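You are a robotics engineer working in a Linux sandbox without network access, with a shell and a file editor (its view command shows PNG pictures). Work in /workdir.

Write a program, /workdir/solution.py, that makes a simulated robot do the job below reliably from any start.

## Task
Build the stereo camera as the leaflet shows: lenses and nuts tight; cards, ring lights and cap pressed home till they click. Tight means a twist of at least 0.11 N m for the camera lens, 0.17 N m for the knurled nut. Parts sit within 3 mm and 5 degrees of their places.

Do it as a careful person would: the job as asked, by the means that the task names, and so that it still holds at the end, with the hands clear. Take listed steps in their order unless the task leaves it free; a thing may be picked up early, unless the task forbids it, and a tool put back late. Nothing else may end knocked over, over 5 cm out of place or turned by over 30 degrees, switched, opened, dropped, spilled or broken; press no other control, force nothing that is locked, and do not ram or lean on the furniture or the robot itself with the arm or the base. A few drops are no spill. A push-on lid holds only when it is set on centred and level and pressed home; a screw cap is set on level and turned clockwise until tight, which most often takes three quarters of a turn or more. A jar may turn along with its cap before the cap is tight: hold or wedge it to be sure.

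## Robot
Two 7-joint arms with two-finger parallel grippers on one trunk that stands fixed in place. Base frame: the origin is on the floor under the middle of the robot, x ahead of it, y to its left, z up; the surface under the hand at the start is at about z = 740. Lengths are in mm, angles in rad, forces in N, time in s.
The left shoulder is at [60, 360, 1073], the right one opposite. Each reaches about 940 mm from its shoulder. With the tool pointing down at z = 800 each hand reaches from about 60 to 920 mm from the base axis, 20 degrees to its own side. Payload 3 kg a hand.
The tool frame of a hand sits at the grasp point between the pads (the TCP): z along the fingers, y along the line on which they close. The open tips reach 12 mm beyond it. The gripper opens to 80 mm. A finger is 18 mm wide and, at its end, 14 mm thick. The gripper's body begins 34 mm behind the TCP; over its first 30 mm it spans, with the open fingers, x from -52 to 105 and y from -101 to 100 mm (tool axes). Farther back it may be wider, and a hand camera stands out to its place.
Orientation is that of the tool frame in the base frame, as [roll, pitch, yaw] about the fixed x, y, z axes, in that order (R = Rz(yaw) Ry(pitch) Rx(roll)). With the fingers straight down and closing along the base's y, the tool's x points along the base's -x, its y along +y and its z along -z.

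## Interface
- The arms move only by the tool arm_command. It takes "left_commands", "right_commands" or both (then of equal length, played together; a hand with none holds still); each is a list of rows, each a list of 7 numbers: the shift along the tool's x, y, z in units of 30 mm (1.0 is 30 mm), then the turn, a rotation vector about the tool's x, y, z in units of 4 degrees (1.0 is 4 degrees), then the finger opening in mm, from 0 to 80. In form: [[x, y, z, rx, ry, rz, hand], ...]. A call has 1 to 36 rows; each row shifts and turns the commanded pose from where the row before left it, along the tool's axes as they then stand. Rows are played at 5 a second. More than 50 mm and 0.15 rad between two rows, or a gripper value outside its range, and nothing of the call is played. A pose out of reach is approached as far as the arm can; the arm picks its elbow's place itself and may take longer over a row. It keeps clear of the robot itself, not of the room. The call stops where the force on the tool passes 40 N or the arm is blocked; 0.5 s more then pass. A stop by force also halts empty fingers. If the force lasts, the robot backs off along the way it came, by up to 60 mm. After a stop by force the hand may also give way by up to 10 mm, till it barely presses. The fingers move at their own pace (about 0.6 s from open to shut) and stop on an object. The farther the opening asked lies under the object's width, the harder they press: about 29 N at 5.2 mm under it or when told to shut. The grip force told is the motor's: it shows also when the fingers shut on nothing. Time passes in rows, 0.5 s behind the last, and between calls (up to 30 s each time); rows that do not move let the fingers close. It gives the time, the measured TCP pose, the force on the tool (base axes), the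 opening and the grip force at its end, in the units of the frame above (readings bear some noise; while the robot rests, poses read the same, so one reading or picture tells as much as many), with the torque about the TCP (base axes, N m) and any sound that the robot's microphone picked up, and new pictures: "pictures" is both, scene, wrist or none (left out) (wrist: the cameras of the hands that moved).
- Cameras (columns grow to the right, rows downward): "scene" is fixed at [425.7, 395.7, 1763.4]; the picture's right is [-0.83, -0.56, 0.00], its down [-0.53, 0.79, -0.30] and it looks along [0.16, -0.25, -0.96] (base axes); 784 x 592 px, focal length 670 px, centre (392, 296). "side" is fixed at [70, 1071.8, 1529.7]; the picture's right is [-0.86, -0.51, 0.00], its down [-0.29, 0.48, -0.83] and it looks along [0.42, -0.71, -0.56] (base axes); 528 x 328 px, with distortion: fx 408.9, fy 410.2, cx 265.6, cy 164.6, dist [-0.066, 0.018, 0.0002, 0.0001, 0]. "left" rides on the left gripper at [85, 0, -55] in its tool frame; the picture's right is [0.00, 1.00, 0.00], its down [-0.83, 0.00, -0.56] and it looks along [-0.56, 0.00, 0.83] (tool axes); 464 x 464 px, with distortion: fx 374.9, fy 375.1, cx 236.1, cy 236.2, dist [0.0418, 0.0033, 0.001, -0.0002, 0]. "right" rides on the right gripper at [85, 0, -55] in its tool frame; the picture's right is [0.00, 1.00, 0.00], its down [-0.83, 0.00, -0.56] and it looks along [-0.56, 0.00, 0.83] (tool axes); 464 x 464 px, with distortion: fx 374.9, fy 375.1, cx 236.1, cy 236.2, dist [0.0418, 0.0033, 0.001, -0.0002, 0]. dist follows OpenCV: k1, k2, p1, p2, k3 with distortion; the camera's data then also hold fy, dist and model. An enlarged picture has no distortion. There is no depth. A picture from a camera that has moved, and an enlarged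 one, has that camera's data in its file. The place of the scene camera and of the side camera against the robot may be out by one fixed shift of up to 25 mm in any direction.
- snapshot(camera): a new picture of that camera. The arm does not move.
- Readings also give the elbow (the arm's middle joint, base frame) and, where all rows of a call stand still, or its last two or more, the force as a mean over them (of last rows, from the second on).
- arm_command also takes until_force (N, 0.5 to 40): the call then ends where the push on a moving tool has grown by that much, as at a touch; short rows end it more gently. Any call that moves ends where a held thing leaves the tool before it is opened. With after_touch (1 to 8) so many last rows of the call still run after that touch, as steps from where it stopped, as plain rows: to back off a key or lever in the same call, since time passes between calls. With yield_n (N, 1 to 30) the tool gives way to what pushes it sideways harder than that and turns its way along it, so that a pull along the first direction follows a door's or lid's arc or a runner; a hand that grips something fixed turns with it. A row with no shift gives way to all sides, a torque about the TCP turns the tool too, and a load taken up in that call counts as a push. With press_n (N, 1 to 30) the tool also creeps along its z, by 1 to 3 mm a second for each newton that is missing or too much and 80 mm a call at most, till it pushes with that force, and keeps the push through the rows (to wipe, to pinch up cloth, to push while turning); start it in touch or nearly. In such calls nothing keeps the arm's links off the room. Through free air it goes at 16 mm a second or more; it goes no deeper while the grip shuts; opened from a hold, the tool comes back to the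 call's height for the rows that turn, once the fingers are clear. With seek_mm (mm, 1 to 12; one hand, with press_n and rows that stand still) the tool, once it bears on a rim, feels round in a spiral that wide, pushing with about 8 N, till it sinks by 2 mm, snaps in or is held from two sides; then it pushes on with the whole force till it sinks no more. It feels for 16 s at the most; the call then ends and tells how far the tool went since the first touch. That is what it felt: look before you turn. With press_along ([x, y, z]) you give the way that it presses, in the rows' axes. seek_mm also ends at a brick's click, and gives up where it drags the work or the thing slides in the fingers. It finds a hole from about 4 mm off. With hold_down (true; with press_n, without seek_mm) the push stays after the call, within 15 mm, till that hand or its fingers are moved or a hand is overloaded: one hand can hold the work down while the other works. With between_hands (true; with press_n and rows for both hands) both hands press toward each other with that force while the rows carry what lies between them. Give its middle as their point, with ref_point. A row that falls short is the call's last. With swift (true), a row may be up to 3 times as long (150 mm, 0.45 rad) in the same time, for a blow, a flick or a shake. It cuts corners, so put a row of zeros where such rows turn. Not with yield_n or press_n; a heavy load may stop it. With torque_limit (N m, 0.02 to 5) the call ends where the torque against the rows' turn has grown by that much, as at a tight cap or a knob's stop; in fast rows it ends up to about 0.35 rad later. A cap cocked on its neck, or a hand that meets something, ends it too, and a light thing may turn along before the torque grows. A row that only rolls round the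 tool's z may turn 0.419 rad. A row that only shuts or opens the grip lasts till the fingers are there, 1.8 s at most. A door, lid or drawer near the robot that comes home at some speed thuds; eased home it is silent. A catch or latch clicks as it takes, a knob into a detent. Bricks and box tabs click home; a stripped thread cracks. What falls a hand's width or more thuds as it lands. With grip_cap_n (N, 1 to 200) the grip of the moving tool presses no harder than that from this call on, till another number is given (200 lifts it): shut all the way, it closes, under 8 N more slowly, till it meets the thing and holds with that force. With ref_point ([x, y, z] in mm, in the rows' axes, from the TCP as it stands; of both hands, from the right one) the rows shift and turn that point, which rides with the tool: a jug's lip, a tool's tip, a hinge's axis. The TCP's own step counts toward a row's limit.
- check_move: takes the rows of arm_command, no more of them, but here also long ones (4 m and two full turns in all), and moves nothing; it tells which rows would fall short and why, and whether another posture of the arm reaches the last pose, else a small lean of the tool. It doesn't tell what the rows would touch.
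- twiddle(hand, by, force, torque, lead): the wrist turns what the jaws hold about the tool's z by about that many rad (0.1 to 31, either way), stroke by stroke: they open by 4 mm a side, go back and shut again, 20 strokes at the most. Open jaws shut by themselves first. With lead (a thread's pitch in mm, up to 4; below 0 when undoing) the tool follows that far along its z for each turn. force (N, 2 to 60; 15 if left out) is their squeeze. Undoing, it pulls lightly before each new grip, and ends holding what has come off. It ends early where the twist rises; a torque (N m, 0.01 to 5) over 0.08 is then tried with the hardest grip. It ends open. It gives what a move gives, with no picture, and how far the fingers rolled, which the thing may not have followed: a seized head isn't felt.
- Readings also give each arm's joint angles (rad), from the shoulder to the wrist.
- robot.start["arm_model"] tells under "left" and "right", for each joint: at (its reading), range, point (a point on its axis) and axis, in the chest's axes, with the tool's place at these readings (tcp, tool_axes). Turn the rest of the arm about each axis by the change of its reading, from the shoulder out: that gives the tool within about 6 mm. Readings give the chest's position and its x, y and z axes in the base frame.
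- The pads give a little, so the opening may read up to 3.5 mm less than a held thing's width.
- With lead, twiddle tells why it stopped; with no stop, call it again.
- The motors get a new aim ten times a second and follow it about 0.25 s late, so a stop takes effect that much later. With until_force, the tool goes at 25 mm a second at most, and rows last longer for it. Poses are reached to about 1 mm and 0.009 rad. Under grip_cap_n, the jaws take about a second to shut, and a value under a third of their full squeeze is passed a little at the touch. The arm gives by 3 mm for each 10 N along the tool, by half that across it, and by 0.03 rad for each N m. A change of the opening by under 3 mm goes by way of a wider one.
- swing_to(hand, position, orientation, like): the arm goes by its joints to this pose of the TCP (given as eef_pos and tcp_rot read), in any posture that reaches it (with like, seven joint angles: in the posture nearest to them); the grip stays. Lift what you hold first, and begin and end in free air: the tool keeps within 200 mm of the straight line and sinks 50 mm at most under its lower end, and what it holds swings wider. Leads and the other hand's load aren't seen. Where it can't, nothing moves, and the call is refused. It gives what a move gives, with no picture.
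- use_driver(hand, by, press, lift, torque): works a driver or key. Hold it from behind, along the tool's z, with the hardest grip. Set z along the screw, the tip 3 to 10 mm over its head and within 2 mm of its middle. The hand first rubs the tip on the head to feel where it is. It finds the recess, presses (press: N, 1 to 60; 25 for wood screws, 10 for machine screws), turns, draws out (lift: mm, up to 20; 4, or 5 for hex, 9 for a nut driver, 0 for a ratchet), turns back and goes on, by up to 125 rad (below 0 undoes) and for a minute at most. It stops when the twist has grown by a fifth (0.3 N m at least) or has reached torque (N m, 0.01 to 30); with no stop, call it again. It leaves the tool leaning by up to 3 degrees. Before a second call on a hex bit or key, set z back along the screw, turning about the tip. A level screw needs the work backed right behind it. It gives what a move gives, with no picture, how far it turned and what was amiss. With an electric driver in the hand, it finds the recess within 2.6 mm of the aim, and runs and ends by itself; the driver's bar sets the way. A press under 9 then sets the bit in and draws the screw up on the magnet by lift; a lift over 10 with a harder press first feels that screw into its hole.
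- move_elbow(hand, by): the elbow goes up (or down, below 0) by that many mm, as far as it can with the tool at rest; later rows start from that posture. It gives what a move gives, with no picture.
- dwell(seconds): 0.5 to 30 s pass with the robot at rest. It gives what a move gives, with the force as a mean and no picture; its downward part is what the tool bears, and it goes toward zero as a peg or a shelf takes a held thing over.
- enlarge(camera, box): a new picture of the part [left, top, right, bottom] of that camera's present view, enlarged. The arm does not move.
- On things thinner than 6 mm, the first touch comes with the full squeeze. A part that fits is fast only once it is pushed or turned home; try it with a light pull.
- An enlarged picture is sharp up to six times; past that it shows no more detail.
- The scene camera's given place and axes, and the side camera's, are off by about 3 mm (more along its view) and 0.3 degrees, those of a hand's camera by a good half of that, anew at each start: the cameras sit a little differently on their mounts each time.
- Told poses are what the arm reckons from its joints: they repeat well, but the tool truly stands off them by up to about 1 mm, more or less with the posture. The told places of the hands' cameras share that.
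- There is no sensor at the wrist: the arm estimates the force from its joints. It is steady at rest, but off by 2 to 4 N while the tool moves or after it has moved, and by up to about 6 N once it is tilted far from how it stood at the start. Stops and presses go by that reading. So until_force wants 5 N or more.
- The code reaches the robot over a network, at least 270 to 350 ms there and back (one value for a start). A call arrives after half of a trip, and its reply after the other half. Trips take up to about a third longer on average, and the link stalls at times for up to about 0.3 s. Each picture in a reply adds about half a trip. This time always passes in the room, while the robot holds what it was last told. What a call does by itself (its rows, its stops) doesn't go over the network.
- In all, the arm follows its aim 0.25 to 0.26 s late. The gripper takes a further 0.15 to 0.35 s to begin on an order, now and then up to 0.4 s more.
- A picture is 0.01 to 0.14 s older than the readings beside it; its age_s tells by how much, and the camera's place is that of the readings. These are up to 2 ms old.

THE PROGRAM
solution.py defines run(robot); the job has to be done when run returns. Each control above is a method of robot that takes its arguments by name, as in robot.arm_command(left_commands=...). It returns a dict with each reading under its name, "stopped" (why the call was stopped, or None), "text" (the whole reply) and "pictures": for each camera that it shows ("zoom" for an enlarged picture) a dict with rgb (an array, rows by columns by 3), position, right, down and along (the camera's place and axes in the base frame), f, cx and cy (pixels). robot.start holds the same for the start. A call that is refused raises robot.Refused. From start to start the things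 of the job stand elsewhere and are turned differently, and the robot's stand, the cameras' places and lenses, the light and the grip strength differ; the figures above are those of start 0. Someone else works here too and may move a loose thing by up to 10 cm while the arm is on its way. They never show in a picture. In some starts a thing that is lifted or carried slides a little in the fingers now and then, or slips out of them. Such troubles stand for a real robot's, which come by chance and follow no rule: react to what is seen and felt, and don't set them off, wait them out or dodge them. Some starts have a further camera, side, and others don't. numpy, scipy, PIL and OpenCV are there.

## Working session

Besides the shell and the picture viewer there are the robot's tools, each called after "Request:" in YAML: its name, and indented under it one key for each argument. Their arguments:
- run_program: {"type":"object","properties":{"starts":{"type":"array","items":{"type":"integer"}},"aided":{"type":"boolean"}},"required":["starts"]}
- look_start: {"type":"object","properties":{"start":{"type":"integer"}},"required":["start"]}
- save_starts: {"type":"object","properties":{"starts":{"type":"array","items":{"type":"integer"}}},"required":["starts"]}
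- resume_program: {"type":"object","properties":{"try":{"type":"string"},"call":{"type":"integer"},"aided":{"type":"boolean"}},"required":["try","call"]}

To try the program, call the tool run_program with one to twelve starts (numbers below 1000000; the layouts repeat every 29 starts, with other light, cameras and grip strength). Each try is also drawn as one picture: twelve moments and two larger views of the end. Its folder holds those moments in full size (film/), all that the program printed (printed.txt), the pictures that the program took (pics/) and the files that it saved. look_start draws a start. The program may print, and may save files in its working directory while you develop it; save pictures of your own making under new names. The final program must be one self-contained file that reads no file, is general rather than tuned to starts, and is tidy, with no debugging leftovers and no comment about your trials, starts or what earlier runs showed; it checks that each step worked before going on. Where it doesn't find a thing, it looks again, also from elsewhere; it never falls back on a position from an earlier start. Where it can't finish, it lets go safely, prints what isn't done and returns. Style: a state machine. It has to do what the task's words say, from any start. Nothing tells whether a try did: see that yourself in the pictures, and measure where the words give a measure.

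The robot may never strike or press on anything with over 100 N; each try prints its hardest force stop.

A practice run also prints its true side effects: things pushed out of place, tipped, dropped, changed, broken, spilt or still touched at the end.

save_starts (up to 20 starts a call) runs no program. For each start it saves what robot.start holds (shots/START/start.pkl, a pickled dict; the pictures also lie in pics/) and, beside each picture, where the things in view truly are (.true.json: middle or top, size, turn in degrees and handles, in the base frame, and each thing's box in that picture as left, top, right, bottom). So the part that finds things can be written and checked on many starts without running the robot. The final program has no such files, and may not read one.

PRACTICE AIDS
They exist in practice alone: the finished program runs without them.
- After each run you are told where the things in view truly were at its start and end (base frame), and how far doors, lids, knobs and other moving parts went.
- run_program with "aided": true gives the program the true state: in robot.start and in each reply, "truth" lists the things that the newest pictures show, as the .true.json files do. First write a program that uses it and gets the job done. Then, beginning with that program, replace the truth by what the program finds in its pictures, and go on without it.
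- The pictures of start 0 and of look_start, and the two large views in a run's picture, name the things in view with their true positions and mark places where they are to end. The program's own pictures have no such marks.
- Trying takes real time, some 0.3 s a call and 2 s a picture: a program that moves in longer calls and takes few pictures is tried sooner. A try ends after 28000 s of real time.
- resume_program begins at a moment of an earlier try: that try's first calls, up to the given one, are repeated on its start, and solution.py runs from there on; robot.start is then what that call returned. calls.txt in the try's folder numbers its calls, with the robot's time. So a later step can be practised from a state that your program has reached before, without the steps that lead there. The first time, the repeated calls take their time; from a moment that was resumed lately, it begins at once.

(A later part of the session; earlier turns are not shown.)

```bash
cd /workdir && cat src/f_build.py
```

```text
# ---------------------------------------------------------------------------------------------
# The state machine
# ---------------------------------------------------------------------------------------------

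SEARCH_ORDER = ('hood', 'leaflet', 'green card', 'blue card', 'holder', 'ring light', 'projector',
                'cube', 'filter', 'cap', 'nut', 'lens')
HOLDER_FLOOR = TABLE + 5
CLEAR_HEIGHT = TABLE + 92       # above any loose part
MOST_SETBACKS = 3               # for one step

# Where the hands look from, as [x, y, z, yaw, tilt]: first from the robot's side, then from others.
FIRST_VIEWS = {'left': [(620, 480, 1150, 0, 20), (740, 300, 1100, 0, 0), (620, 180, 1150, 0, 20)],
               'right': [(620, -340, 1150, 0, 20), (740, -160, 1100, 0, 0), (620, -100, 1150, 0, 20)]}
OTHER_VIEWS = {'left': [(720, 620, 1060, 30, 15), (790, 380, 1060, -90, 15), (770, 160, 1060, -90, 15),
                        (520, 200, 1060, -90, 25)],
               'right': [(720, -400, 1060, -30, 15), (790, -300, 1060, 90, 15), (770, -130, 1060, 90, 15),
                         (520, -150, 1060, 90, 25)]}


class Builder:
    """Works through the leaflet. Each state is a method that returns the next one."""

    def __init__(self, robot):
        self.robot = robot
        self.arms = [Arm(robot, 'left'), Arm(robot, 'right')]
        self.base, self.mounted, self.loose, self.fixtures = None, [], [], {}
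        self.tabletop = None
        self.move = None
        self.setbacks, self.failed = 0, []
        self.watchful, self.stale = True, False

    def run(self):
        state = self.survey
        while state:
            try:
                state = state()
            except (Setback, self.robot.Refused) as trouble:
                print(f'Setback: {trouble}')
                self.setbacks += 1
                state = self.recover if self.setbacks <= MOST_SETBACKS + 3 else None
        for kind, _ in STEPS[len(self.mounted):]:
            print(f'Not done: {kind}')

    @property
    def assembly(self):
        return [self.base] + self.mounted if self.base else []

    @property
    def scene(self):
        return self.assembly + self.loose + list(self.fixtures.values())

    def seat(self):
        """Where the part of the present step belongs, judged from the part that takes it."""
        kind, along = step = STEPS[len(self.mounted)]
        seat = nominal_seat(self.base, step)
        host = self.host(seat)
        seat.position[:2] = host.to_room([0 if host.kind == 'cube' else along, 0, 0])[:2]
        return seat

    def host(self, seat):
        return min((thing for thing in self.assembly if thing.kind == SEATINGS[seat.kind].host),
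                   key=lambda thing: np.linalg.norm(thing.position - seat.position))

    # ----- Getting about -----

    def clear_height(self, arm, poses):
        """The least height of the TCP at which hand and load clear everything at these poses."""
        load = [arm.load.outline(10.0)] if arm.load else []
        points = np.vstack([BODY_POINTS, finger_points(round(arm.opening))] + load)
        poses = np.array([at_height(pose, 0) for pose in poses])
        return max(16 - Ground(self.scene).headroom(poses, points, 18).min(),
                   CLEAR_HEIGHT - TABLE - Ground([]).headroom(poses, points, 2).min())

    def travel(self, arm, goal):
        """Takes a hand over everything to a pose, or as far down toward it as is clear."""
        for other in self.arms:
            if other is not arm:
                self.park(other)
        self.cross(arm, np.array(goal, float))

    def cross(self, arm, goal):
        pace = STEADY if arm.load and arm.load.kind in ('hood', 'base') else SWIFT
        goal = arm.drawn_in([at_height(goal, max(goal[2], self.clear_height(arm, [goal])))])[0]
        start, change = arm.pose, goal - arm.pose
        count = int(max(np.linalg.norm(change[:2]) / pace[0], np.linalg.norm(change[3:]) / pace[1])) + 1
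        path = np.linspace(at_height(start, max(start[2], CLEAR_HEIGHT)), goal, 3 * count + 1)
        path[:, 2] = np.maximum(path[:, 2], self.clear_height(arm, arm.drawn_in(path)))
        if path[0, 2] > start[2] + 1:
            arm.to_height(path[0, 2], STEADY).wait()
        for pose in arm.drawn_in(path[3::3]):
            arm.to(pose, (1.4 * pace[0], pace[1] + 0.1) if pace is SWIFT else pace)
        if path[-1, 2] > goal[2] + 1:
            arm.wait().to(goal, STEADY)
        arm.wait().play(swift=pace is SWIFT)
        if np.abs(arm.measured - goal).max() > 3:
            arm.to(goal).wait().play()
        if np.abs(arm.measured - goal).max() > 6:
            raise Setback(f'the {arm.side} arm fell short')

    def park(self, arm):
        rest = np.array([420, 570 * arm.sign, 1040, 0, 0, 0])
        if np.abs(arm.pose - rest).max() > 10:
            self.cross(arm, rest)

    # ----- Looking -----

    def observe(self, arm):
        """Takes a picture, and notes if it shows something near the hand that is not on the map."""
        view = arm.look()
        if self.watchful:
            survey = Survey([view])
            for thing in self.scene + ([arm.held] if arm.load else []):
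                survey.explain(thing, 10.0)
            strange = survey.share(set(HUES) - {'table', 'blue'}, TABLE + 10) > 0.8
            near = np.linalg.norm(GRID - arm.pose[:2], axis=2) < 220
            strange = (strange & near & self.tabletop).astype(np.uint8)
            self.stale |= bool(cv2.erode(strange, np.ones((4, 4), np.uint8)).any())
        return view

    def locate_assembly(self, view, seat, load=()):
        """Fits what is built so far, above all around a seat."""
        scene = self.scene + list(load)
        group = [thing.placed(thing.position, thing.axes) for thing in self.assembly]
        rest = [thing for thing in scene if thing not in self.assembly]
        fit([view], group, rest, on_table(self.base, 4, 1.0), focus=seat.position)
        rise = slide(Z, 0.7)
        score, count = fit([view], group, rest, on_table(self.base, 1, 0.5) + [rise], False, seat.position)
        if score < 0.45 or count < 60:
            raise Setback('the base is not where it was')
        self.base, self.mounted = group[0], group[1:]
        host = self.host(seat)
        if host is not self.base:
            ways = [slide(X, 0.4), slide(Y, 0.4), swivel(Z, 0.2)]
            fit([view], [host], self.assembly + rest, ways, False, seat.position)

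    def measure_load(self, arm, view):
        """Fits the held part, to learn how it lies in the fingers."""
        along, across, _ = turn(Z, arm.pose[3]).T
        firm = [slide(along, 0.8), slide(across, 0.7), slide(Z, 0.4), swivel(across, 0.3)]
        slipped = [slide(along, 4), slide(Z, 5), swivel(across, 6), slide(across, 0.7)]
        tries = []
        for ways, handicap in ((firm, 0.0), (slipped, 0.1)):
            part = arm.held
            ways = ways + ([] if part.looks_round else [swivel(Z, 0.5)])
            tries.append((fit([view], [part], self.scene, ways)[0] - handicap, part))
        score, part = max(tries, key=lambda item: item[0])
        if score > 0.3:
            arm.note_load(part, arm.measured)

    def search(self, views):
        """Finds the base and all parts still to be fitted. Tells whether none is missing."""
        survey = Survey(views)
        self.tabletop = survey.tabletop if self.tabletop is None else self.tabletop
        wanted = [kind for kind, _ in STEPS[len(self.mounted):]]
        self.loose = []
        if not self.find_assembly(survey):
            return False
        for thing in self.assembly:
            survey.explain(thing)
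        for kind in SEARCH_ORDER:
            if kind in ('leaflet', 'holder'):
                self.find_fixture(survey, kind)
                continue
            model = standing(kind, 0, 0, 0, HOLDER_FLOOR if 'card' in kind else TABLE)
            for sure, thing in survey.find(model, wanted.count(kind), self.scene):
                if sure > 0.28:
                    self.loose.append(thing)
                    survey.explain(thing)
        return len(self.loose) == len(wanted)

    def find_assembly(self, survey):
        if self.mounted:
            group = self.assembly
            view = survey.best_view(self.base, self.loose)
            if fit([view], group, [], on_table(self.base, 5, 2))[0] > 0.45:
                return True
        anchor = next((thing for thing in self.mounted if thing.kind == 'hood'), self.base)
        model = standing(anchor.kind, 0, 0, 0, anchor.position[2]) if anchor else standing('base', 0, 0)
        found = [thing for sure, thing in survey.find(model, 1, []) if sure > 0.4]
        if found and self.mounted:
            twist = swivel(Z, wrap(found[0].yaw - anchor.yaw, SYMMETRY[anchor.kind]))
            twist[:2] = (found[0].position - anchor.position)[:2]
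            pivot = anchor.position
            for thing in self.assembly:
                thing.shift(twist, pivot)
        elif found:
            self.base = found[0]
        return bool(found)

    def find_fixture(self, survey, kind):
        """Notes the leaflet, or the holder that the cards stand in."""
        cards = [thing.position[:2] for thing in self.loose if 'card' in thing.kind]
        if kind not in self.fixtures:
            if kind == 'leaflet' and (board := survey.leaflet()):
                self.fixtures[kind] = board
            if kind == 'holder' and len(cards) == 2 and 45 < np.linalg.norm(cards[1] - cards[0]) < 75:
                yaw = np.degrees(np.arctan2(*(cards[1] - cards[0])[::-1]))
                self.fixtures[kind] = standing(kind, *np.mean(cards, 0), yaw)
        if kind in self.fixtures:
            survey.explain(self.fixtures[kind], 4.0)

    # ----- States -----

    def survey(self):
        views = []
        for places in (FIRST_VIEWS, OTHER_VIEWS):
            for arm in self.arms:
                for place in places[arm.side]:
                    self.travel(arm, [*place, 0])
                    views.append(arm.look())
            if self.search(views):
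                break
        self.stale = False
        if not self.base:
            raise Setback('the base is nowhere to be seen')
        return self.calibrate

    def calibrate(self):
        """Each hand looks at the base from three sides to learn how its camera sits."""
        for arm in self.arms[::-1]:
            if arm.mount is None:
                views = []
                for twist in (0, 80, -80):
                    yaw = arm.bearing(self.base.position) + twist
                    self.travel(arm, [*self.base.position[:2], 900, yaw, 0, 0])
                    views.append(self.observe(arm))
                mount, score, misfit = calibrate(views, self.base, self.scene)
                if score < 0.5 or misfit > 0.6:
                    raise Setback('the base is not where it was')
                arm.mount = mount
        return self.choose

    def choose(self):
        if len(self.mounted) == len(STEPS):
            return self.finish
        if self.stale:
            self.watchful = False
            return self.survey
        others = self.assembly + list(self.fixtures.values())
        planner = Planner(self.arms, self.loose, others, self.tabletop, self.failed)
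        self.move = planner.next_move(self.base, self.seat(), not self.mounted)
        if not self.move:
            raise Setback(f'there is no way to fetch a {self.seat().kind}')
        return self.sight if self.move.is_step and self.move.part.kind == 'hood' else self.approach

    def sight(self):
        """The hood hides the base from the hand that holds it, so that hand looks beforehand."""
        arm = self.move.arm
        self.travel(arm, at_height(self.move.place, 900))
        self.locate_assembly(self.observe(arm), self.move.target)
        self.move.target = self.seat()
        return self.approach

    def approach(self):
        move, arm = self.move, self.move.arm
        arm.opening = move.grip.wide
        self.travel(arm, at_height(move.pick, move.pick[2] + (90 if move.part.kind == 'hood' else 60)))
        view = self.observe(arm)
        part = move.part.placed(move.part.position, move.part.axes)
        others = [thing for thing in self.scene if thing is not move.part]
        score, count = fit([view], [part], others, on_table(part, 4, 2 if part.bounds.half[0] > 100 else 5))
        if score < 0.4 or count < 25:
            raise Setback(f'the {part.kind} is not where it was')
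        if self.stale:
            return self.choose
        move.pick = move.grip.pose(part, move.pick[3] + wrap(part.yaw - move.part.yaw), move.pick[4])
        move.part.position, move.part.axes = part.position, part.axes
        return self.grasp

    def grasp(self):
        move, arm = self.move, self.move.arm
        if not arm.reaches([at_height(move.pick, arm.pose[2]), move.pick]):
            self.failed.append((arm, move.pick))
            raise Setback(f'the {move.part.kind} is out of reach this way')
        arm.to_over(move.pick, move.part.middle[2] + move.part.bounds.half[2] + 20 - move.pick[2])
        if arm.to(move.pick, GUARDED).play(until_force=10) and arm.pose[2] > move.pick[2] + 2:
            self.failed.append((arm, move.pick))
            raise Setback(f'the hand met something above the {move.part.kind}')
        arm.grip(0).wait().play(grip_cap_n=200)
        if not arm.grips(move.grip.width):
            self.failed.append((arm, move.pick))
            raise Setback(f'the fingers missed the {move.part.kind}')
        arm.note_load(move.part, move.pick)
        if move.part is self.base:
            self.base = None
        else:
            self.loose.remove(move.part)
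        arm.to_height(arm.pose[2] + 14, (7, 2))
        return self.carry

    def carry(self):
        move, arm = self.move, self.move.arm
        self.travel(arm, move.place)
        self.check_hold(arm)
        view = self.observe(arm)
        self.measure_load(arm, view)
        if move.is_step and arm.load.kind != 'hood':
            self.locate_assembly(view, move.target, [arm.held])
            move.target = self.seat()
        return self.set_down

    def check_hold(self, arm):
        if not arm.grips(self.move.grip.width):
            raise Setback(f'the {arm.load.kind} has left the fingers')

    def set_down(self):
        """Lowers the part by touch, and feels for the opening if it lands on the rim."""
        move, arm = self.move, self.move.arm
        kind = move.part.kind
        seating = SEATINGS[kind] if move.is_step or 'card' in kind else Seating(0, 0, 4)
        goal = arm.pose_for(move.target, move.place)
        goal[2] += THREADS[kind].travel if move.is_step and kind in THREADS else 0
        arm.clicked = False
        arm.to_over(goal, 70 if kind == 'hood' else seating.depth + 18)
        if not arm.to(at_height(goal, goal[2] + seating.depth + 6), GUARDED).play(until_force=9):
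            arm.to(at_height(arm.pose + goal - arm.measured, arm.pose[2] - 2), CREEP)
        for force in (6, 12):
            arm.to_height(goal[2] - 0.3 * force - 3, CREEP).play(until_force=force)
            if arm.pose[2] - goal[2] < seating.entered:
                break
        else:
            if move.is_step:
                arm.wait(3).play(press_n=9, seek_mm=3)
        self.check_hold(arm)
        if arm.measured[2] - goal[2] > seating.entered + (1.5 if kind in THREADS else 0):
            raise Setback(f'the {kind} does not go in')
        if move.is_step and kind in THREADS:
            return self.start_thread
        return self.press if move.is_step and seating.clicks else self.release

    def press(self):
        arm = self.move.arm
        home = arm.pose_for(self.move.target, arm.pose)[2]
        arm.load = None
        arm.to_height(home - 8, CREEP).play(until_force=18)
        return self.release

    def start_thread(self):
        """Turns the part under a light push, swaying a little so that it finds the thread."""
        arm, thread = self.move.arm, THREADS[self.move.part.kind]
        start, centre = arm.pose, arm.held.position
        for index, angle in enumerate(np.linspace(0, thread.stroke, 7)[1:]):
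            sway = 0.8 * (index < 5) * np.array([np.cos(2.2 * index), np.sin(2.2 * index), 0, 0, 0, 0])
            arm.to(turned_about(start, centre, -angle) + sway, (5, 8))
        arm.play(press_n=4)
        self.check_hold(arm)
        self.move.target.position[:2], arm.load = arm.held.position[:2], None
        return self.ratchet if thread.tilt else self.spin

    def spin(self):
        """Screws a part home with the wrist alone."""
        arm, thread = self.move.arm, THREADS[self.move.part.kind]
        for _ in range(3):
            if arm.twiddle(by=12, force=15, torque=thread.torque, lead=thread.pitch):
                return self.release
        raise Setback(f'the {self.move.part.kind} does not get tight')

    def ratchet(self):
        """Screws a part home in short strokes of a leaning hand, which clears the hood."""
        move, arm = self.move, self.move.arm
        thread = THREADS[move.part.kind]
        end = at_height(arm.pose, move.grip.pose(move.target, 0, thread.tilt)[2] + thread.travel - 1)

        def swing(angles):
            for angle in angles:
                arm.to(turned_about(end, move.target.position, angle), (30, 21))

        back = np.linspace(0, thread.stroke, 5)
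        arm.grip(move.grip.loose).to(end).play()
        for _ in range(int(360 * thread.travel / thread.pitch / thread.stroke / 3)):
            for _ in range(3):
                swing(back[1:])
                arm.grip(move.grip.width - 3.4)
                swing(back[-2::-1])
                arm.wait().grip(move.grip.loose)
            arm.play(swift=True)
        firm_stops = 0
        for _ in range(14):
            swing(back[1:])
            arm.wait().play(swift=True)
            arm.grip(0).wait().play(grip_cap_n=31)
            if not arm.grips(move.grip.width):
                break
            swing(np.linspace(thread.stroke, 0, 20)[1:])
            stopped = arm.wait().play(torque_limit=thread.torque)
            firm_stops += stopped and arm.pose[3] - end[3] > 0.3 * thread.stroke
            arm.grip(move.grip.loose).play()
            if firm_stops == 2:
                return self.release
            back = np.linspace(arm.pose[3] - end[3], thread.stroke, 5)
        raise Setback(f'the {move.part.kind} does not get tight')

    def release(self):
        move, arm = self.move, self.move.arm
        part = arm.held if arm.load else move.target
        arm.grip(max(move.grip.loose, arm.opening)).wait()
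        arm.load = None
        arm.to_height(arm.pose[2] + 24, (8, 2))
        if move.is_step:
            return self.push_home if SEATINGS[part.kind].clicks and not arm.clicked else self.inspect
        part = standing(part.kind, *part.position[:2], part.yaw, move.target.position[2])
        if part.kind == 'base':
            self.base = part
        else:
            self.loose.append(part)
        self.cross(arm, arm.pose)
        return self.choose

    def push_home(self):
        """Presses on a part with the fingertips, where the grip was too weak to make it click."""
        move, arm = self.move, self.move.arm
        top = move.target.outline()[:, 2].max()
        touch = np.r_[move.target.position[:2], top + 12, arm.pose[3], move.place[4], 0]
        arm.to_height(top + 35).grip(move.grip.width - 24).to(at_height(touch, top + 35)).play()
        arm.to_height(touch[2] - 12, CREEP).play(until_force=30)
        arm.to_height(top + 35, (8, 2))
        return self.inspect

    def inspect(self):
        """Looks whether the part sits where it should."""
        move, arm = self.move, self.move.arm
        self.loose.append(move.target)
        self.cross(arm, at_height(move.place, move.place[2] + (95 if move.part.kind == 'hood' else 60)))
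        view = self.observe(arm)
        self.loose.remove(move.target)
        if move.part.kind != 'hood':
            self.locate_assembly(view, move.target, [move.target])
        part = self.seat()
        _, across, _ = turn(Z, arm.pose[3]).T
        score, _ = fit([view], [part], self.scene, [slide(Z, 3), slide(across, 1)])
        gap = part.position[2] - self.seat().position[2]
        if score < 0.4 or abs(gap) > 2.2:
            raise Setback(f'the {part.kind} does not sit in its place')
        self.mounted.append(self.seat())
        self.setbacks, self.failed, self.watchful = 0, [], True
        return self.choose

    def recover(self):
        """Tries again with what is still held, or puts it back and looks the table over."""
        move = self.move
        for arm in self.arms:
            arm.rows, arm.pose = [], arm.measured
            if arm.load and arm.grips(move.grip.width) and self.setbacks <= MOST_SETBACKS:
                arm.to_height(arm.pose[2] + 15, (5, 2))
                if self.setbacks % 3 == 0 or arm.load.kind == 'hood':
                    self.move = Move(arm, move.grip, move.part, move.pick, move.part, move.pick, 0, False)
                    self.stale = True
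                return self.carry
            arm.load = None
            if arm.opening < arm.reading('grip_width') + 4:
                arm.grip(arm.reading('grip_width') + 8).wait()
            arm.to_height(max(arm.pose[2], self.clear_height(arm, [arm.pose])), (15, 2)).play()
        return self.survey if self.setbacks <= MOST_SETBACKS else self.finish

    def finish(self):
        for arm in self.arms:
            self.park(arm)


def run(robot):
    Builder(robot).run()
```

```bash
cd /workdir && cat src/e_plan.py
```

```text
# ---------------------------------------------------------------------------------------------
# Planning
# ---------------------------------------------------------------------------------------------

@dataclass(frozen=True)
class Grip:
    """A way to hold a part."""
    width: float                # between the pads
    tips: float                 # height of the fingertips above its foot
    period: float = 15          # the hand may be turned by any multiple of this
    across: float = 0           # yaw of the hand against the part
    tilts: tuple = (0, 10, -10, 18, -18, 26, -26, 33, -33)

    def pose(self, thing, yaw, tilt):
        drop = 12 * np.cos(np.radians(tilt)) + 9 * abs(np.sin(np.radians(tilt)))
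        return np.array([*thing.position[:2], thing.position[2] + self.tips + drop, yaw, tilt, 0])

    @property
    def wide(self):
        return min(self.width + 13, 80)

    @property
    def loose(self):
        return min(self.width + 8, 80)


@dataclass(frozen=True)
class Seating:
    """How a kind of part goes into the camera."""
    height: float               # of its foot above the table once it is home
    depth: float                # how far above that it may first bear on a rim
    entered: float = 2.5        # within this of home, it has passed that rim
    host: str = 'base'          # what it sits in
    clicks: bool = False


@dataclass(frozen=True)
class Thread:
    """How a part is screwed on."""
    travel: float
    pitch: float
    torque: float               # N m to tighten it with
    stroke: float               # degrees that the hand turns from where it sets the part on
    tilt: float


# The first grip seats a part. A second one, by a round top, only moves it about the table.
GRIPS = {
    'base': [Grip(74.8, 4, 180, tilts=(0, 10, -10, 18))],
    'green card': [Grip(9.7, 27, 180, across=90)],
    'blue card': [Grip(9.7, 27, 180, across=90)],
    'projector': [Grip(33.8, 25, 180), Grip(17.8, 47.5)],
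    'cube': [Grip(29.7, 13, 90), Grip(28.0, 32)],
    'lens': [Grip(29.2, 20.5)],
    'hood': [Grip(53.8, 53, 180, tilts=(0, 10, 18)), Grip(20.0, 78.8)],
    'nut': [Grip(24.2, 2.5, 10)],
    'filter': [Grip(33.1, 6.5)],
    'ring light': [Grip(53.4, 3.5)],
    'cap': [Grip(29.0, 3)],
}
SEATINGS = {
    'green card': Seating(12, 10, 7.8, clicks=True),
    'blue card': Seating(12, 10, 7.8, clicks=True),
    'projector': Seating(12, 10),
    'cube': Seating(12, 10),
    'lens': Seating(45, 3, 1.5, 'cube'),
    'hood': Seating(12, 13),
    'nut': Seating(17, 2, 1.2),
    'filter': Seating(90, 6, 2.5, 'hood'),
    'ring light': Seating(90, 6, 4, 'hood', clicks=True),
    'cap': Seating(90, 6, 4, 'hood', clicks=True),
}
THREADS = {'lens': Thread(2.2, 0.75, 0.17, 80, 0), 'nut': Thread(6.0, 1.0, 0.19, 76, -26)}

# The leaflet's steps: each part, and its place along the base.
STEPS = [('green card', -37.5), ('blue card', 37.5), ('projector', 0), ('cube', -75), ('cube', 75),
         ('lens', -75), ('lens', 75), ('hood', 0), ('nut', -141), ('nut', 141), ('filter', -75),
         ('filter', 75), ('ring light', -75), ('ring light', 75), ('cap', 0)]


def skin(solids, step):
    """Points spread over the faces of some blocks."""
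    points = []
    for solid in solids:
        grid = np.array(list(product(*(np.linspace(-1, 1, int(2 * h / step) + 2) for h in solid.half))))
        points.append(solid.centre + grid[np.abs(grid).max(1) == 1] * solid.half)
    return np.vstack(points)


BODY_POINTS = skin(HAND_BODY, 20.0)


@lru_cache(None)
def finger_points(opening):
    return skin(fingers(opening), 9.0)


class Ground:
    """A map of how high things stand on the table."""
    PITCH, CORNER, SHAPE = 2.0, np.array([200.0, -800.0]), (550, 900)

    def __init__(self, things):
        self.heights = np.full(self.SHAPE, TABLE, np.float32)
        hulls = [thing.to_room(solid.corners()) for thing in things for solid in thing.solids]
        for hull in sorted(hulls, key=lambda points: points[:, 2].max()):
            cells = np.rint((hull[:, :2] - self.CORNER) / self.PITCH).astype(np.int32)
            cv2.fillConvexPoly(self.heights, cv2.convexHull(cells[:, ::-1].copy()), hull[:, 2].max())
        self.widened = {}

    def cells(self, points):
        index = np.rint((points[..., :2] - self.CORNER) / self.PITCH).astype(int)
        return index[..., 0].clip(0, self.SHAPE[0] - 1), index[..., 1].clip(0, self.SHAPE[1] - 1)

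    def headroom(self, poses, points, pad):
        """For each pose, how far these points of the tool are above all that is within `pad`."""
        if pad not in self.widened:
            size = 2 * round(pad / self.PITCH) + 1
            disc = cv2.getStructuringElement(cv2.MORPH_ELLIPSE, (size, size))
            self.widened[pad] = cv2.dilate(self.heights, disc)
        points = poses[:, None, :3] + points @ tool_axes(poses).transpose(0, 2, 1)
        return (points[..., 2] - self.widened[pad][self.cells(points)]).min(1)

    def elbow_room(self, tabletop):
        """For each cell, how far it is from any thing and from the table's edge."""
        outline = cv2.convexHull(np.column_stack(self.cells(GRID[tabletop])[::-1]).astype(np.int32))
        free = cv2.fillConvexPoly(np.zeros(self.SHAPE, np.uint8), outline, 1)
        free[self.heights > TABLE + 1] = 0
        return cv2.distanceTransform(free, cv2.DIST_L2, 5) * self.PITCH


def nominal_seat(base, step):
    kind, along = step
    return Thing(kind, base.to_room([along, 0, SEATINGS[kind].height]), base.axes)


@dataclass(eq=False)
class Move:
    """One arm takes a part to a target: a seat in the camera, or a free place on the table."""
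    arm: Arm
    grip: Grip
    part: Thing
    pick: np.ndarray
    target: Thing
    place: np.ndarray
    cost: float
    is_step: bool


def cheapest(moves):
    return min(filter(None, moves), key=lambda move: move.cost, default=None)


class Planner:
    """Finds the next move toward getting a part into its seat."""

    def __init__(self, arms, loose, others, tabletop, failed):
        self.arms, self.loose, self.others = arms, loose, others
        self.tabletop, self.failed = tabletop, failed
        self.holds = lru_cache(None)(self._holds)

    def _holds(self, arm, grip, thing, ground, purpose):
        """The best poses to 'pick', 'put' or 'seat' a thing, with their costs.

        There is one for each way the thing can lie in the hand: tilt and yaw against the thing.
        """
        thread = THREADS.get(thing.kind) if purpose == 'seat' else None
        stroke = thread.stroke if thread else 0
        yaws = thing.yaw + grip.across + stroke / 2 + np.arange(-720, 720, grip.period)
        yaws = yaws[np.abs(yaws - arm.bearing(thing.position) - np.mean(arm.twist_range)) < 185]
        poses = np.array([grip.pose(thing, yaw, tilt) for yaw in yaws
                          for tilt in ([thread.tilt] if thread else grip.tilts)])
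        opening = grip.wide if purpose == 'pick' else grip.loose
        costs = np.max([self.strain(arm, poses - back * np.eye(6)[3], opening, ground, purpose)
                        for back in np.linspace(0, stroke, 1 + int(stroke / 15))], axis=0)
        best, symmetry = {}, min(SYMMETRY.get(thing.kind, 1), 180)
        for cost, pose in zip(costs, poses):
            lie = (pose[4], round(pose[3] - thing.yaw) % symmetry)
            if cost < best.get(lie, (np.inf,))[0]:
                best[lie] = (cost, pose)
        return best

    def seat_cost(self, seat, ground):
        return min((cost for arm in self.arms for cost, _ in
                    self.holds(arm, GRIPS[seat.kind][0], seat, ground, 'seat').values()), default=np.inf)

    def strain(self, arm, poses, opening, ground, purpose):
        """How awkward each pose is; infinite where it is out of reach or would touch something."""
        stretch, twist = arm.posture(poses)
        stretch = np.maximum(stretch, arm.posture(poses + 90 * np.eye(6)[2])[0])
        twist = np.abs(twist - np.mean(arm.twist_range))
        costs = (0.003 * poses[:, 4] ** 2 + twist / 300
                 + 0.05 * np.maximum(stretch - 675, 0) + 0.1 * np.maximum(twist - 135, 0))
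        for failed_arm, pose in self.failed:
            costs += 6 * (failed_arm is arm) * (np.abs(poses - pose).max(1) < 25)
        costs[(stretch > FULL_STRETCH - (12 if purpose == 'seat' else 6)) | (twist > 152)] = np.inf
        open_ = np.isfinite(costs)
        if open_.any():
            tips, poses = finger_points(opening), poses[open_]
            clear = ((ground.headroom(poses, tips, 2) > -0.5)
                     & (ground.headroom(poses, BODY_POINTS, 6) > 4))
            costs[open_] += (np.where(clear, 0, np.inf) + 2 * (ground.headroom(poses, tips, 8) < -0.5)
                             + 2 * (ground.headroom(poses, BODY_POINTS, 18) < 8))
        return costs

    def transfer(self, part, target, ground, is_step):
        """The best way for one arm to take a part to a target, if there is one."""
        moves, grips = [], GRIPS[part.kind]
        for arm, grip in product(self.arms, grips[:1] if is_step else grips):
            picks = self.holds(arm, grip, part, ground, 'pick')
            places = self.holds(arm, grip, target, ground, 'seat' if is_step else 'put') if picks else {}
            for lie in picks.keys() & places.keys():
                (pick_cost, pick), (place_cost, place) = picks[lie], places[lie]
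                cost = pick_cost + place_cost + 5 * (grip is not grips[0])
                moves.append(Move(arm, grip, part, pick, target, place, cost, is_step))
        return cheapest(moves)

    def free_places(self, thing, ground, toward):
        """Places on the table with room for a thing, the handiest first."""
        room, places = ground.elbow_room(self.tabletop), []
        spots = GRID[::6, ::6][self.tabletop[::6, ::6]]
        period = min(SYMMETRY.get(thing.kind, 1), 180)
        for yaw in thing.yaw + np.arange(0, period, 30):
            outline = standing(thing.kind, 0, 0, yaw).outline(12.0)[:, :2]
            margin = room[ground.cells(spots[:, None] + outline)].min(1)
            costs = (np.linalg.norm(spots - toward, axis=1) - 4 * np.minimum(margin, 60)
                     + 0.2 * abs(wrap(yaw - thing.yaw, period)))
            places += [(cost, *spot, yaw) for cost, spot in zip(costs[margin > 22], spots[margin > 22])]
        return [standing(thing.kind, *place[1:]) for place in sorted(places)[:250]]

    def relocation(self, thing, rest, toward, follow_up):
        """A move of a thing to a free place, from where `follow_up` gives a finite further cost."""
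        ground, moves = Ground(rest), []
        for place in self.free_places(thing, ground, toward):
            move = self.transfer(thing, place, ground, False)
            further = follow_up(place, ground) if move else np.inf
            if np.isfinite(further):
                move.cost += further + 8
                moves.append(move)
                if len(moves) == 6:
                    break
        return cheapest(moves)

    def fetch(self, seat, things):
        """A move that seats a part of the right kind, or hands it to a place from where it can be."""
        def onward(place, ground):
            move = self.transfer(place, seat, ground, True)
            return move.cost if move else np.inf

        parts = [thing for thing in things if thing.kind == seat.kind and thing not in self.others]
        rests = [[thing for thing in things if thing is not part] for part in parts]
        grounds = [Ground(rest) for rest in rests]
        move = cheapest(self.transfer(part, seat, ground, True) for part, ground in zip(parts, grounds))
        if move and move.cost < 15:
            return move
        middle = np.array([560.0, seat.position[1] / 2])
        return cheapest([move] + [
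            self.relocation(part, rest, middle, onward) for part, rest, ground in zip(parts, rests, grounds)
            if np.isfinite(self.seat_cost(seat, ground))])

    def clearing(self, seat):
        """A move that takes a loose thing out of the way of a step."""
        things = self.loose + self.others
        spots = np.array([seat.middle] + [t.middle for t in self.loose if t.kind == seat.kind])
        for blocker in sorted(self.loose, key=lambda thing: -thing.bounds.half[2]):
            rest = [thing for thing in things if thing is not blocker]
            if blocker.distance(spots).min() > 150 or 'card' in blocker.kind or not self.fetch(seat, rest):
                continue

            def onward(place, _):
                if place.distance(seat.middle[None])[0] < 130:
                    return np.inf
                move = self.fetch(seat, rest + [place])
                return move.cost if move else np.inf

            move = self.relocation(blocker, rest, blocker.position[:2], onward)
            if move:
                return move
        return None

    def base_cost(self, base):
        """How awkward the most demanding steps are with the base standing so."""
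        fixed = [thing for thing in self.others if thing.kind in ('holder', 'leaflet')]
        bare, hooded = Ground(fixed), Ground(fixed + [nominal_seat(base, ('hood', 0))])
        return sum(self.seat_cost(nominal_seat(base, step), hooded if step[0] == 'nut' else bare)
                   for step in STEPS if step[0] in ('lens', 'hood', 'nut'))

    def base_move(self, base):
        """A move of the base to where the arms can do every step."""
        rest = [thing for thing in self.loose + self.others if thing is not base]
        return self.relocation(base, rest, np.array([620.0, base.position[1] / 2]),
                               lambda place, _: self.base_cost(place))

    def next_move(self, base, seat, is_empty):
        if is_empty and not np.isfinite(self.base_cost(base)):
            return self.base_move(base)
        return self.fetch(seat, self.loose + self.others) or self.clearing(seat)
```

```bash
cd /workdir && cat src/a_shapes.py src/b_vision.py
```

```text
"""Builds the stereo camera of the leaflet.

The hand cameras find every part by its colour and then fit a model of its shape to the edges in
the picture. A planner picks hand, wrist turn and lean for each part so that the hand stays clear
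of everything else, and a state machine works through the leaflet, checking each step.
Lengths are in mm, angles in degrees and forces in N, all in the robot's base frame.
"""
from dataclasses import dataclass
from functools import lru_cache
from itertools import product

import cv2
import numpy as np
from scipy.spatial.transform import Rotation

# ---------------------------------------------------------------------------------------------
# Shapes
# ---------------------------------------------------------------------------------------------

TABLE = 740.0
X, Y, Z = np.eye(3)

PALETTE = {
    'table': (80, 128, 165), 'hand': (0, 0, 0), 'grey': (190, 194, 190), 'white': (225, 226, 215),
    'slate': (115, 120, 120), 'black': (32, 36, 40), 'red': (205, 38, 36), 'wine': (80, 32, 36),
    'gold': (190, 160, 65), 'yellow': (230, 192, 22), 'orange': (228, 118, 40),
    'green': (48, 150, 76), 'blue': (42, 100, 195), 'navy': (36, 52, 98),
    'purple': (112, 72, 185), 'smoke': (50, 44, 66),
}
COLOURS = list(PALETTE)


def unit(vector):
    return vector / np.maximum(np.linalg.norm(vector, axis=-1, keepdims=True), 1e-9)


def turn(axis, degrees):
    return Rotation.from_rotvec(np.radians(degrees) * np.asarray(axis, float)).as_matrix()


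def wrap(angle, period=360.0):
    return (angle + period / 2) % period - period / 2


@dataclass
class Solid:
    """An upright prism, round or square, that may have a hole of the same form through it."""
    colour: str
    is_round: bool
    centre: np.ndarray
    half: np.ndarray
    hole: np.ndarray

    def _span(self, origin, rays, half):
        """Where rays enter and leave the endless prism of this half size."""
        if self.is_round:
            a = (rays[:, :2] ** 2).sum(1) + 1e-12
            b = rays[:, :2] @ origin[:2]
            square = b * b - a * (origin[:2] @ origin[:2] - half[0] ** 2)
            root = np.sqrt(np.maximum(square, 0))
            return np.where(square > 0, (-b - root) / a, np.inf), (root - b) / a
        middle, width = -origin[:2] / rays[:, :2], half[:2] / np.abs(rays[:, :2])
        return (middle - width).max(1), (middle + width).min(1)

    def hit(self, origin, rays):
        """How far each ray goes before it meets the solid."""
        origin = origin - self.centre
        middle, width = -origin[2] / rays[:, 2], self.half[2] / np.abs(rays[:, 2])
        enter, leave = self._span(origin, rays, self.half)
        enter, leave = np.maximum(enter, middle - width), np.minimum(leave, middle + width)
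        if self.hole.any():
            near, far = self._span(origin, rays, self.hole)
            enter = np.where((near < enter) & (enter < far), far, enter)
        return np.where((enter < leave) & (enter > 0), enter, np.inf)

    def distance(self, points):
        """How far points are from the solid, taken as filled; below zero inside it."""
        off = np.abs(points - self.centre)
        if self.is_round:
            off = np.c_[np.hypot(off[:, 0], off[:, 1]), off[:, 2]] - self.half[1:]
        else:
            off = off - self.half
        return np.linalg.norm(np.maximum(off, 0), axis=1) + np.minimum(off.max(1), 0)

    def grown(self, pad):
        return Solid(self.colour, self.is_round, self.centre, self.half + pad, np.zeros(2))

    def corners(self):
        """Points that span the solid."""
        a = np.linspace(0, 2 * np.pi, 16, False)
        ring = np.c_[np.cos(a), np.sin(a)] if self.is_round else product((1, -1), repeat=2)
        return self.centre + self.half * [[x, y, z] for x, y in ring for z in (1, -1)]

    def edges(self, eye, step):
        """Points and directions along all lines that can show as an edge from `eye`."""
        lines, points, tangents = [], [], []
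        for half in (self.half[:2], self.hole) if self.hole.any() else (self.half[:2],):
            for z in (-self.half[2], self.half[2]):
                if self.is_round:
                    a = np.linspace(0, 2 * np.pi, max(10, int(6.3 * half[0] / step)), False)
                    points.append(np.c_[half[0] * np.cos(a), half[0] * np.sin(a), z + 0 * a])
                    tangents.append(np.c_[-np.sin(a), np.cos(a), 0 * a])
                else:
                    ring = np.array([[1, 1, 1], [-1, 1, 1], [-1, -1, 1], [1, -1, 1]]) * [*half, z]
                    lines += zip(ring, np.roll(ring, 1, axis=0))
        if self.is_round:
            dx, dy = (eye - self.centre)[:2]
            spread = np.arccos(min(1.0, self.half[0] / (np.hypot(dx, dy) + 1e-9)))
            a = np.arctan2(dy, dx) + np.array([spread, -spread])
            posts = self.half[0] * np.c_[np.cos(a), np.sin(a)]
        else:
            posts = self.half[:2] * list(product((1, -1), repeat=2))
        lines += [(np.r_[p, -self.half[2]], np.r_[p, self.half[2]]) for p in posts]
        for start, end in lines:
            count = int(np.linalg.norm(end - start) / step)
            points.append(start + np.outer((np.arange(count) + 0.5) / max(count, 1), end - start))
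            tangents.append(np.tile(unit(end - start), (count, 1)))
        return np.vstack(points) + self.centre, np.vstack(tangents)


def block(colour, length, width, low, high, x=0.0, y=0.0, hole=(0, 0)):
    return Solid(colour, False, np.array([x, y, (low + high) / 2]),
                 np.array([length, width, high - low]) / 2, np.array(hole) / 2)


def tube(colour, diameter, low, high, x=0.0, bore=0.0):
    return Solid(colour, True, np.array([x, 0, (low + high) / 2]),
                 np.array([diameter, diameter, high - low]) / 2, np.array([bore, bore]) / 2)


def card(colour):
    return [block(colour, 10, 37.5, 10, 48), block('gold', 5.5, 27, 0, 10)]


def window(x, length, bore, collar):
    """A stretch of the hood's roof with a round hole in it."""
    return [block('yellow', length, 54, 74, 78, x, hole=(bore, bore)),
            tube('yellow', collar, 74, 78, x, bore)]


# Each shape stands on z = 0. The base's x runs along it, from the green slot to the blue one.
SHAPES = {
    'base': [block('grey', 320, 74.6, 0, 12), block('black', 31.8, 42, 12, 22, hole=(25, 35)),
             block('green', 11.4, 34.5, 12, 22, -37.5), block('blue', 11.4, 34.5, 12, 22, 37.5),
             *(block('black', 37.8, 37.8, 12, 22, x, hole=(31, 31)) for x in (-75, 75)),
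             *(tube('grey', 6, 12, 24.5, x) for x in (-141, 141))],
    'holder': [block('slate', 110, 50, 0, 5),
               *(block('slate', 12.5, 34.5, 5, 15, x) for x in (-30, 30))],
    'green card': card('green'),
    'blue card': card('blue'),
    'projector': [block('gold', 23.4, 33.8, 0, 45.6), tube('black', 17.6, 45.6, 61.8),
                  tube('wine', 12, 61, 61.9)],
    'cube': [block('red', 29.6, 29.6, 0, 31), tube('grey', 28, 31, 37.6, bore=21),
             tube('red', 21, 31, 37.5, bore=20.8)],
    'lens': [tube('grey', 20, 0, 5.2), tube('black', 29.5, 5.2, 31.2),
             tube('white', 29.6, 24.8, 27.2), tube('navy', 21.6, 30, 31.3)],
    'hood': [block('yellow', 310, 41, 0, 5), block('yellow', 210, 54, 0, 74, hole=(204, 48)),
             block('black', 204, 48, 5, 70), *window(0, 90, 13, 20), tube('yellow', 20, 78, 84, 0, 13),
             *window(-75, 60, 23.5, 42), tube('yellow', 42, 78, 84, -75, 35),
             *window(75, 60, 23.5, 42), tube('yellow', 42, 78, 84, 75, 35)],
    'nut': [tube('grey', 15.5, 0, 4), tube('grey', 24.4, 4, 16), tube('black', 6.5, 15, 16.1)],
    'filter': [tube('purple', 33.3, 0, 14.2, bore=26.5), tube('smoke', 26.5, 0.1, 14.1)],
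    'ring light': [tube('white', 54, 0, 17.8, bore=27.4), tube('black', 27.4, 17, 17.7)],
    'cap': [tube('orange', 29.6, 0, 14.9)],
}


@dataclass(eq=False)
class Thing:
    """A set of solids somewhere in the room."""
    kind: str
    position: np.ndarray
    axes: np.ndarray
    solids: list = None

    def __post_init__(self):
        self.solids = self.solids or SHAPES[self.kind]
        low = np.min([s.centre - s.half for s in self.solids], axis=0)
        high = np.max([s.centre + s.half for s in self.solids], axis=0)
        self.bounds = Solid('', False, (low + high) / 2, (high - low) / 2, np.zeros(2))

    @property
    def yaw(self):
        return np.degrees(np.arctan2(self.axes[1, 0], self.axes[0, 0]))

    @property
    def middle(self):
        return self.to_room(self.bounds.centre)

    @property
    def looks_round(self):
        """Whether a turn about the vertical leaves it as it is."""
        return all(s.is_round for s in self.solids) and abs(self.axes[2, 2]) > 0.9

    def to_room(self, points):
        return np.asarray(points, float) @ self.axes.T + self.position

    def to_own(self, points):
        return (points - self.position) @ self.axes

    def placed(self, position, axes):
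        return Thing(self.kind, np.array(position, float), axes, self.solids)

    def shift(self, twist, pivot):
        """Moves it by twist[:3] and turns it by the rotation vector twist[3:] about `pivot`."""
        rotation = Rotation.from_rotvec(twist[3:]).as_matrix()
        self.position = pivot + rotation @ (self.position - pivot) + twist[:3]
        self.axes = rotation @ self.axes

    def outline(self, step=6.0):
        return self.to_room(np.vstack([s.edges(X * 1e3, step)[0] for s in self.solids]))

    def distance(self, points):
        own = self.to_own(points)
        return np.min([solid.distance(own) for solid in self.solids], axis=0)


def standing(kind, x, y, yaw=0.0, z=TABLE):
    return Thing(kind, np.array([x, y, z], float), turn(Z, yaw))


def fingers(opening, pad=0.0):
    """The two fingers in the tool frame, each grown by `pad` on all sides."""
    return [block('hand', length + 2 * pad, outer - inner + 2 * pad, low - pad, high + pad,
                  y=side * (opening + inner + outer) / 2)
            for side in (-1, 1)
            for length, inner, outer, low, high in (
                (18, 0, 14.5, -7, 12), (20, 8, 21, -13, -7), (22, 11, 26.5, -34, -13))]


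HAND_BODY = [block('hand', 40, 206, -112, -34), block('hand', 24, 32, -82, -46, x=-40),
             block('hand', 36, 28, -82, -48, x=90), block('hand', 90, 180, -190, -108)]


# ---------------------------------------------------------------------------------------------
# Fitting shapes to pictures
# ---------------------------------------------------------------------------------------------

def log_colour(rgb):
    return np.log(np.asarray(rgb, np.float32) + 12)


TONES = log_colour(list(PALETTE.values()))


class View:
    """A picture without distortion, and where it was taken from."""

    def __init__(self, picture, hand=None, mount=np.zeros(6)):
        self.rgb = np.ascontiguousarray(picture['rgb'], np.uint8)
        self.tones = log_colour(cv2.GaussianBlur(self.rgb.astype(np.float32), (0, 0), 0.8))
        self.focal = float(picture['f'])
        self.centre = np.array([picture['cx'], picture['cy']], float)
        self.eye = np.array(picture['position'], float)
        self.axes = np.array([picture['right'], picture['down'], picture['along']], float).T
        self.hand = hand
        self.remount(mount)

    def remount(self, error):
        """Corrects the camera's place by a shift and a turn in its own axes."""
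        self.eye = self.eye + self.axes @ error[:3]
        self.axes = self.axes @ Rotation.from_rotvec(error[3:]).as_matrix()

    def project(self, points):
        own = (points - self.eye) @ self.axes
        depth = np.maximum(own[..., 2], 1e-3)
        return self.centre + self.focal * own[..., :2] / depth[..., None], depth

    def rays(self, pixels):
        flat = (np.atleast_2d(pixels) - self.centre) / self.focal
        return np.c_[flat, np.ones(len(flat))] @ self.axes.T + 1e-9

    def on_level(self, pixels, z):
        rays = self.rays(pixels)
        return self.eye + rays * ((z - self.eye[2]) / np.minimum(rays[:, 2:], -1e-3))

    def inside(self, pixels, border=0.0):
        size = np.array(self.rgb.shape[1::-1])
        return ((pixels >= border) & (pixels <= size - 1 - border)).all(-1)

    def render(self, pixels, things):
        """The colour and the depth that the models give at these pixels."""
        rays = self.rays(pixels)
        depth = np.where(rays[:, 2] < 0, (TABLE - self.eye[2]) / rays[:, 2], 1e6)
        colour = np.zeros(len(rays), int)
        for thing in things + ([self.hand] if self.hand else []):
            eye, own = thing.to_own(self.eye), rays @ thing.axes
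            near = np.flatnonzero((thing.bounds.hit(eye, own) < depth)
                                  | (thing.bounds.distance(eye[None]) < 0))
            for solid in thing.solids if len(near) else ():
                hit = solid.hit(eye, own[near])
                front = hit < depth[near]
                depth[near[front]] = hit[front]
                colour[near[front]] = COLOURS.index(solid.colour)
        return colour, depth


class Edges:
    """The edges that a group of things should show in a view, and the picture across them.

    For each edge point, `strength` tells how much the picture looks like the expected change of
    colour at each of the offsets `across` (mm); `pull` is the way in the room that offsets count.
    """

    def __init__(self, view, group, scene, reach, focus=None):
        scale = view.focal / max(np.linalg.norm(group[0].middle - view.eye), 30)
        step = max(1.5 if max(t.bounds.half[0] for t in group) < 60 else 2.5, 2.5 / scale)
        found = [(thing.to_room(p), t @ thing.axes.T) for thing in group for solid in thing.solids
                 for p, t in [solid.edges(thing.to_own(view.eye), step)]]
        points, tangents = (np.vstack(part) for part in zip(*found))
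        pixels, depth = view.project(points)
        keep = view.inside(pixels, 4) & (depth > 15)
        points, tangents, pixels, depth = points[keep], tangents[keep], pixels[keep], depth[keep]
        along = unit(view.project(points + 0.1 * tangents)[0] - pixels)
        normal, per_mm = along[:, ::-1] * [1, -1], view.focal / depth[:, None]
        things = group + [thing for thing in scene if thing not in group]
        gap = normal * np.maximum(0.4 * per_mm, 0.7)
        colour, seen = view.render(np.vstack([pixels - gap, pixels + gap]), things)
        colour, seen = colour.reshape(2, -1), seen.reshape(2, -1)
        keep = ((colour[0] != colour[1]) & (colour != COLOURS.index('hand')).all(0)
                & (np.abs(seen.min(0) - depth) < 2 + 3 / per_mm[:, 0]))
        self.points, pixels, normal, per_mm = points[keep], pixels[keep], normal[keep], per_mm[keep]
        self.pull = np.c_[normal, -((pixels - view.centre) * normal).sum(1) / view.focal]
        self.pull = self.pull @ view.axes.T
        self.weight = np.ones(len(self.points))
        if focus is not None:
            self.weight /= 1 + ((self.points - focus) ** 2).sum(1) / 60 ** 2
        self.tolerance = max(0.5, 1.0 / scale)
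        pitch = self.tolerance / 3
        count = int(reach / pitch) + 2
        self.across = np.arange(-count, count + 1) * pitch
        self.strength = np.zeros((0, len(self.across)))
        if len(self.points):
            change = TONES[colour[1, keep]] - TONES[colour[0, keep]]
            offsets = np.arange(-count - 4, count + 5) * pitch
            path = pixels[:, None] + (normal * per_mm)[:, None] * offsets[:, None]
            self.strength = self._steps(view, path.astype(np.float32), change)

    @staticmethod
    def _steps(view, path, change):
        """Steps in colour along each path. Hue counts more than brightness, which shadows alter."""
        key = change - 0.85 * change.mean(1, keepdims=True)
        key /= np.maximum((key * change).sum(1, keepdims=True), 0.05)
        tones = cv2.remap(view.tones, path[..., 0], path[..., 1], cv2.INTER_LINEAR,
                          borderMode=cv2.BORDER_REPLICATE)
        level = (tones * key[:, None].astype(np.float32)).sum(2)
        kernel = np.array([[-1, -2, -2, -1.5, 0, 1.5, 2, 2, 1]], np.float32) / 5.5
        return np.maximum(cv2.filter2D(level, -1, kernel)[:, 4:-4], 0)

    def slopes(self, pivot):
        """How each edge point's offset changes with a shift and a turn about `pivot`."""
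        return np.c_[self.pull, np.cross(self.points - pivot, self.pull)]

    def nearest(self, spread):
        """For each edge point, the offset of the best step near it and how much it counts."""
        rows = np.arange(len(self.points))
        padded = np.pad(self.strength, ((0, 0), (1, 1)), constant_values=np.inf)
        peaks = (self.strength >= padded[:, :-2]) & (self.strength > padded[:, 2:])
        merit = peaks * np.minimum(self.strength, 0.8) * np.exp(-0.5 * (self.across / spread) ** 2)
        best = np.clip(merit.argmax(1), 1, len(self.across) - 2)
        before, peak, after = (self.strength[rows, best + k] for k in (-1, 0, 1))
        fraction = np.clip(0.5 * (after - before) / np.maximum(2 * peak - before - after, 1e-6), -1, 1)
        offset = self.across[best] + fraction * (self.across[1] - self.across[0])
        return offset, self.weight * peaks[rows, best] * np.clip((peak - 0.1) / 0.3, 0, 1)


def solve(slopes, offsets, weights, tolerance, stiffness, pulled=0.0):
    """Robust least squares, with a spring of `stiffness` that pulls the answer to `pulled`."""
    answer = np.zeros(slopes.shape[1])
    for width in (4, 2, 1, 1):
        share = weights / (1 + ((offsets - slopes @ answer) / (width * tolerance)) ** 2)
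        answer = np.linalg.solve((slopes.T * share) @ slopes + np.diag(stiffness),
                                 (slopes.T * share) @ offsets + stiffness * pulled)
    return answer


def slide(axis, spread):
    return np.r_[axis, 0, 0, 0] * spread


def swivel(axis, degrees):
    return np.r_[0, 0, 0, axis] * np.radians(degrees)


def on_table(thing, spread, degrees):
    """The ways in which a standing thing may be off its assumed place, each at its likely size."""
    ways = [slide(X, spread), slide(Y, spread)]
    return ways if thing.looks_round else ways + [swivel(Z, degrees)]


def fit(views, group, scene, ways, search=True, focus=None):
    """Moves a rigid group of things along `ways` till its edges lie on those in the views.

    Returns the share of edge points that then match, and how many there are.
    """
    ways = np.array(ways).T
    pivot = group[0].middle if focus is None else focus
    size = np.linalg.norm(group[0].bounds.half)
    extent = np.linalg.norm(ways[:3], axis=0) + size * np.linalg.norm(ways[3:], axis=0)
    moved, score, count = np.zeros(ways.shape[1]), 0.0, 0
    for stage in range(0 if search else 1, 4):
        reach = 2.2 * np.linalg.norm(extent[:3]) if stage == 0 else 3.0
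        edges = [Edges(view, group, scene, reach, focus) for view in views]
        edges = [e for e in edges if len(e.points)]
        count = sum(len(e.points) for e in edges)
        if count < 8:
            return 0.0, count
        slopes = [e.slopes(pivot) @ ways for e in edges]
        tolerance = np.mean([e.tolerance for e in edges])
        if stage == 0:
            step = best_on_grid(edges, slopes, extent)
        else:
            offsets, weights = (np.concatenate(part) for part in zip(
                *(e.nearest(tolerance * (3 if stage == 1 else 1.5)) for e in edges)))
            step = solve(np.vstack(slopes), offsets, weights, tolerance,
                         np.full(len(moved), 2.0), -moved)
            close = np.abs(offsets - np.vstack(slopes) @ step) < 1.3 * tolerance
            score = (weights * close).sum() / sum(e.weight.sum() for e in edges)
        moved += step
        for thing in group:
            thing.shift(ways @ step, pivot)
        pivot = pivot + (ways @ step)[:3]
    return score, count


def best_on_grid(edges, slopes, extent):
    """Tries the first three ways on a grid of twice their likely size; gives the best step."""
    ticks = [np.linspace(-2, 2, 2 * int(np.clip(2 * e / 1.2, 1, 8)) + 1) for e in extent[:3]]
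    grid = np.array(list(product(*ticks)))
    cell = max(e * (t[1] - t[0]) for e, t in zip(extent, ticks))
    merit = np.zeros(len(grid))
    for e, slope in zip(edges, slopes):
        pitch, some = e.across[1] - e.across[0], slice(None, None, len(e.points) // 250 + 1)
        kernel = np.ones((1, 2 * int(cell / pitch / 2) + 1), np.uint8)
        strength = cv2.dilate(np.minimum(e.strength[some], 0.6), kernel)
        index = np.rint((slope[some, :len(ticks)] @ grid.T - e.across[0]) / pitch).astype(int)
        merit += e.weight[some] @ np.take_along_axis(strength, index.clip(0, len(e.across) - 1), 1)
    best = grid[(merit * (1 - 0.01 * (grid ** 2).sum(1))).argmax()]
    return np.r_[best, np.zeros(len(extent) - len(best))]


def calibrate(views, base, scene):
    """How a hand camera is off its told place, from views of the base at several wrist turns."""
    spread = np.r_[[2.0] * 3, [0.004] * 3]
    total, scores = np.zeros(6), []
    for stage in range(5):
        slopes, offsets, weights, scores = [], [], [], []
        for view in views:
            copy = base.placed(base.position, base.axes)
            others = [thing for thing in scene if thing is not base]
            scores.append(fit([view], [copy], others, on_table(base, 4, 1), stage == 0)[0])
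            edges = Edges(view, [copy], others, 3.0)
            offset, weight = edges.nearest(1.0)
            true = base.to_room(copy.to_own(edges.points))
            camera = edges.slopes(view.eye)
            slopes.append(np.c_[-camera[:, :3] @ view.axes, -camera[:, 3:] @ view.axes,
                                edges.slopes(base.position)[:, [0, 1, 5]]])
            offsets.append(offset + ((edges.points - true) * edges.pull).sum(1))
            weights.append(weight)
        step = solve(np.vstack(slopes), np.concatenate(offsets), np.concatenate(weights), 0.7,
                     np.r_[8 / spread ** 2, 1e-3, 1e-3, 1], np.r_[-total, 0, 0, 0])
        total += step[:6]
        base.shift(np.r_[step[6:8], 0, 0, 0, step[8]], base.position)
        for view in views:
            view.remount(step[:6])
    misfit = [np.average(np.abs(o), weights=w + 1e-9) for o, w in zip(offsets, weights) if len(o)]
    return total, min(scores), max(misfit, default=np.inf)
```

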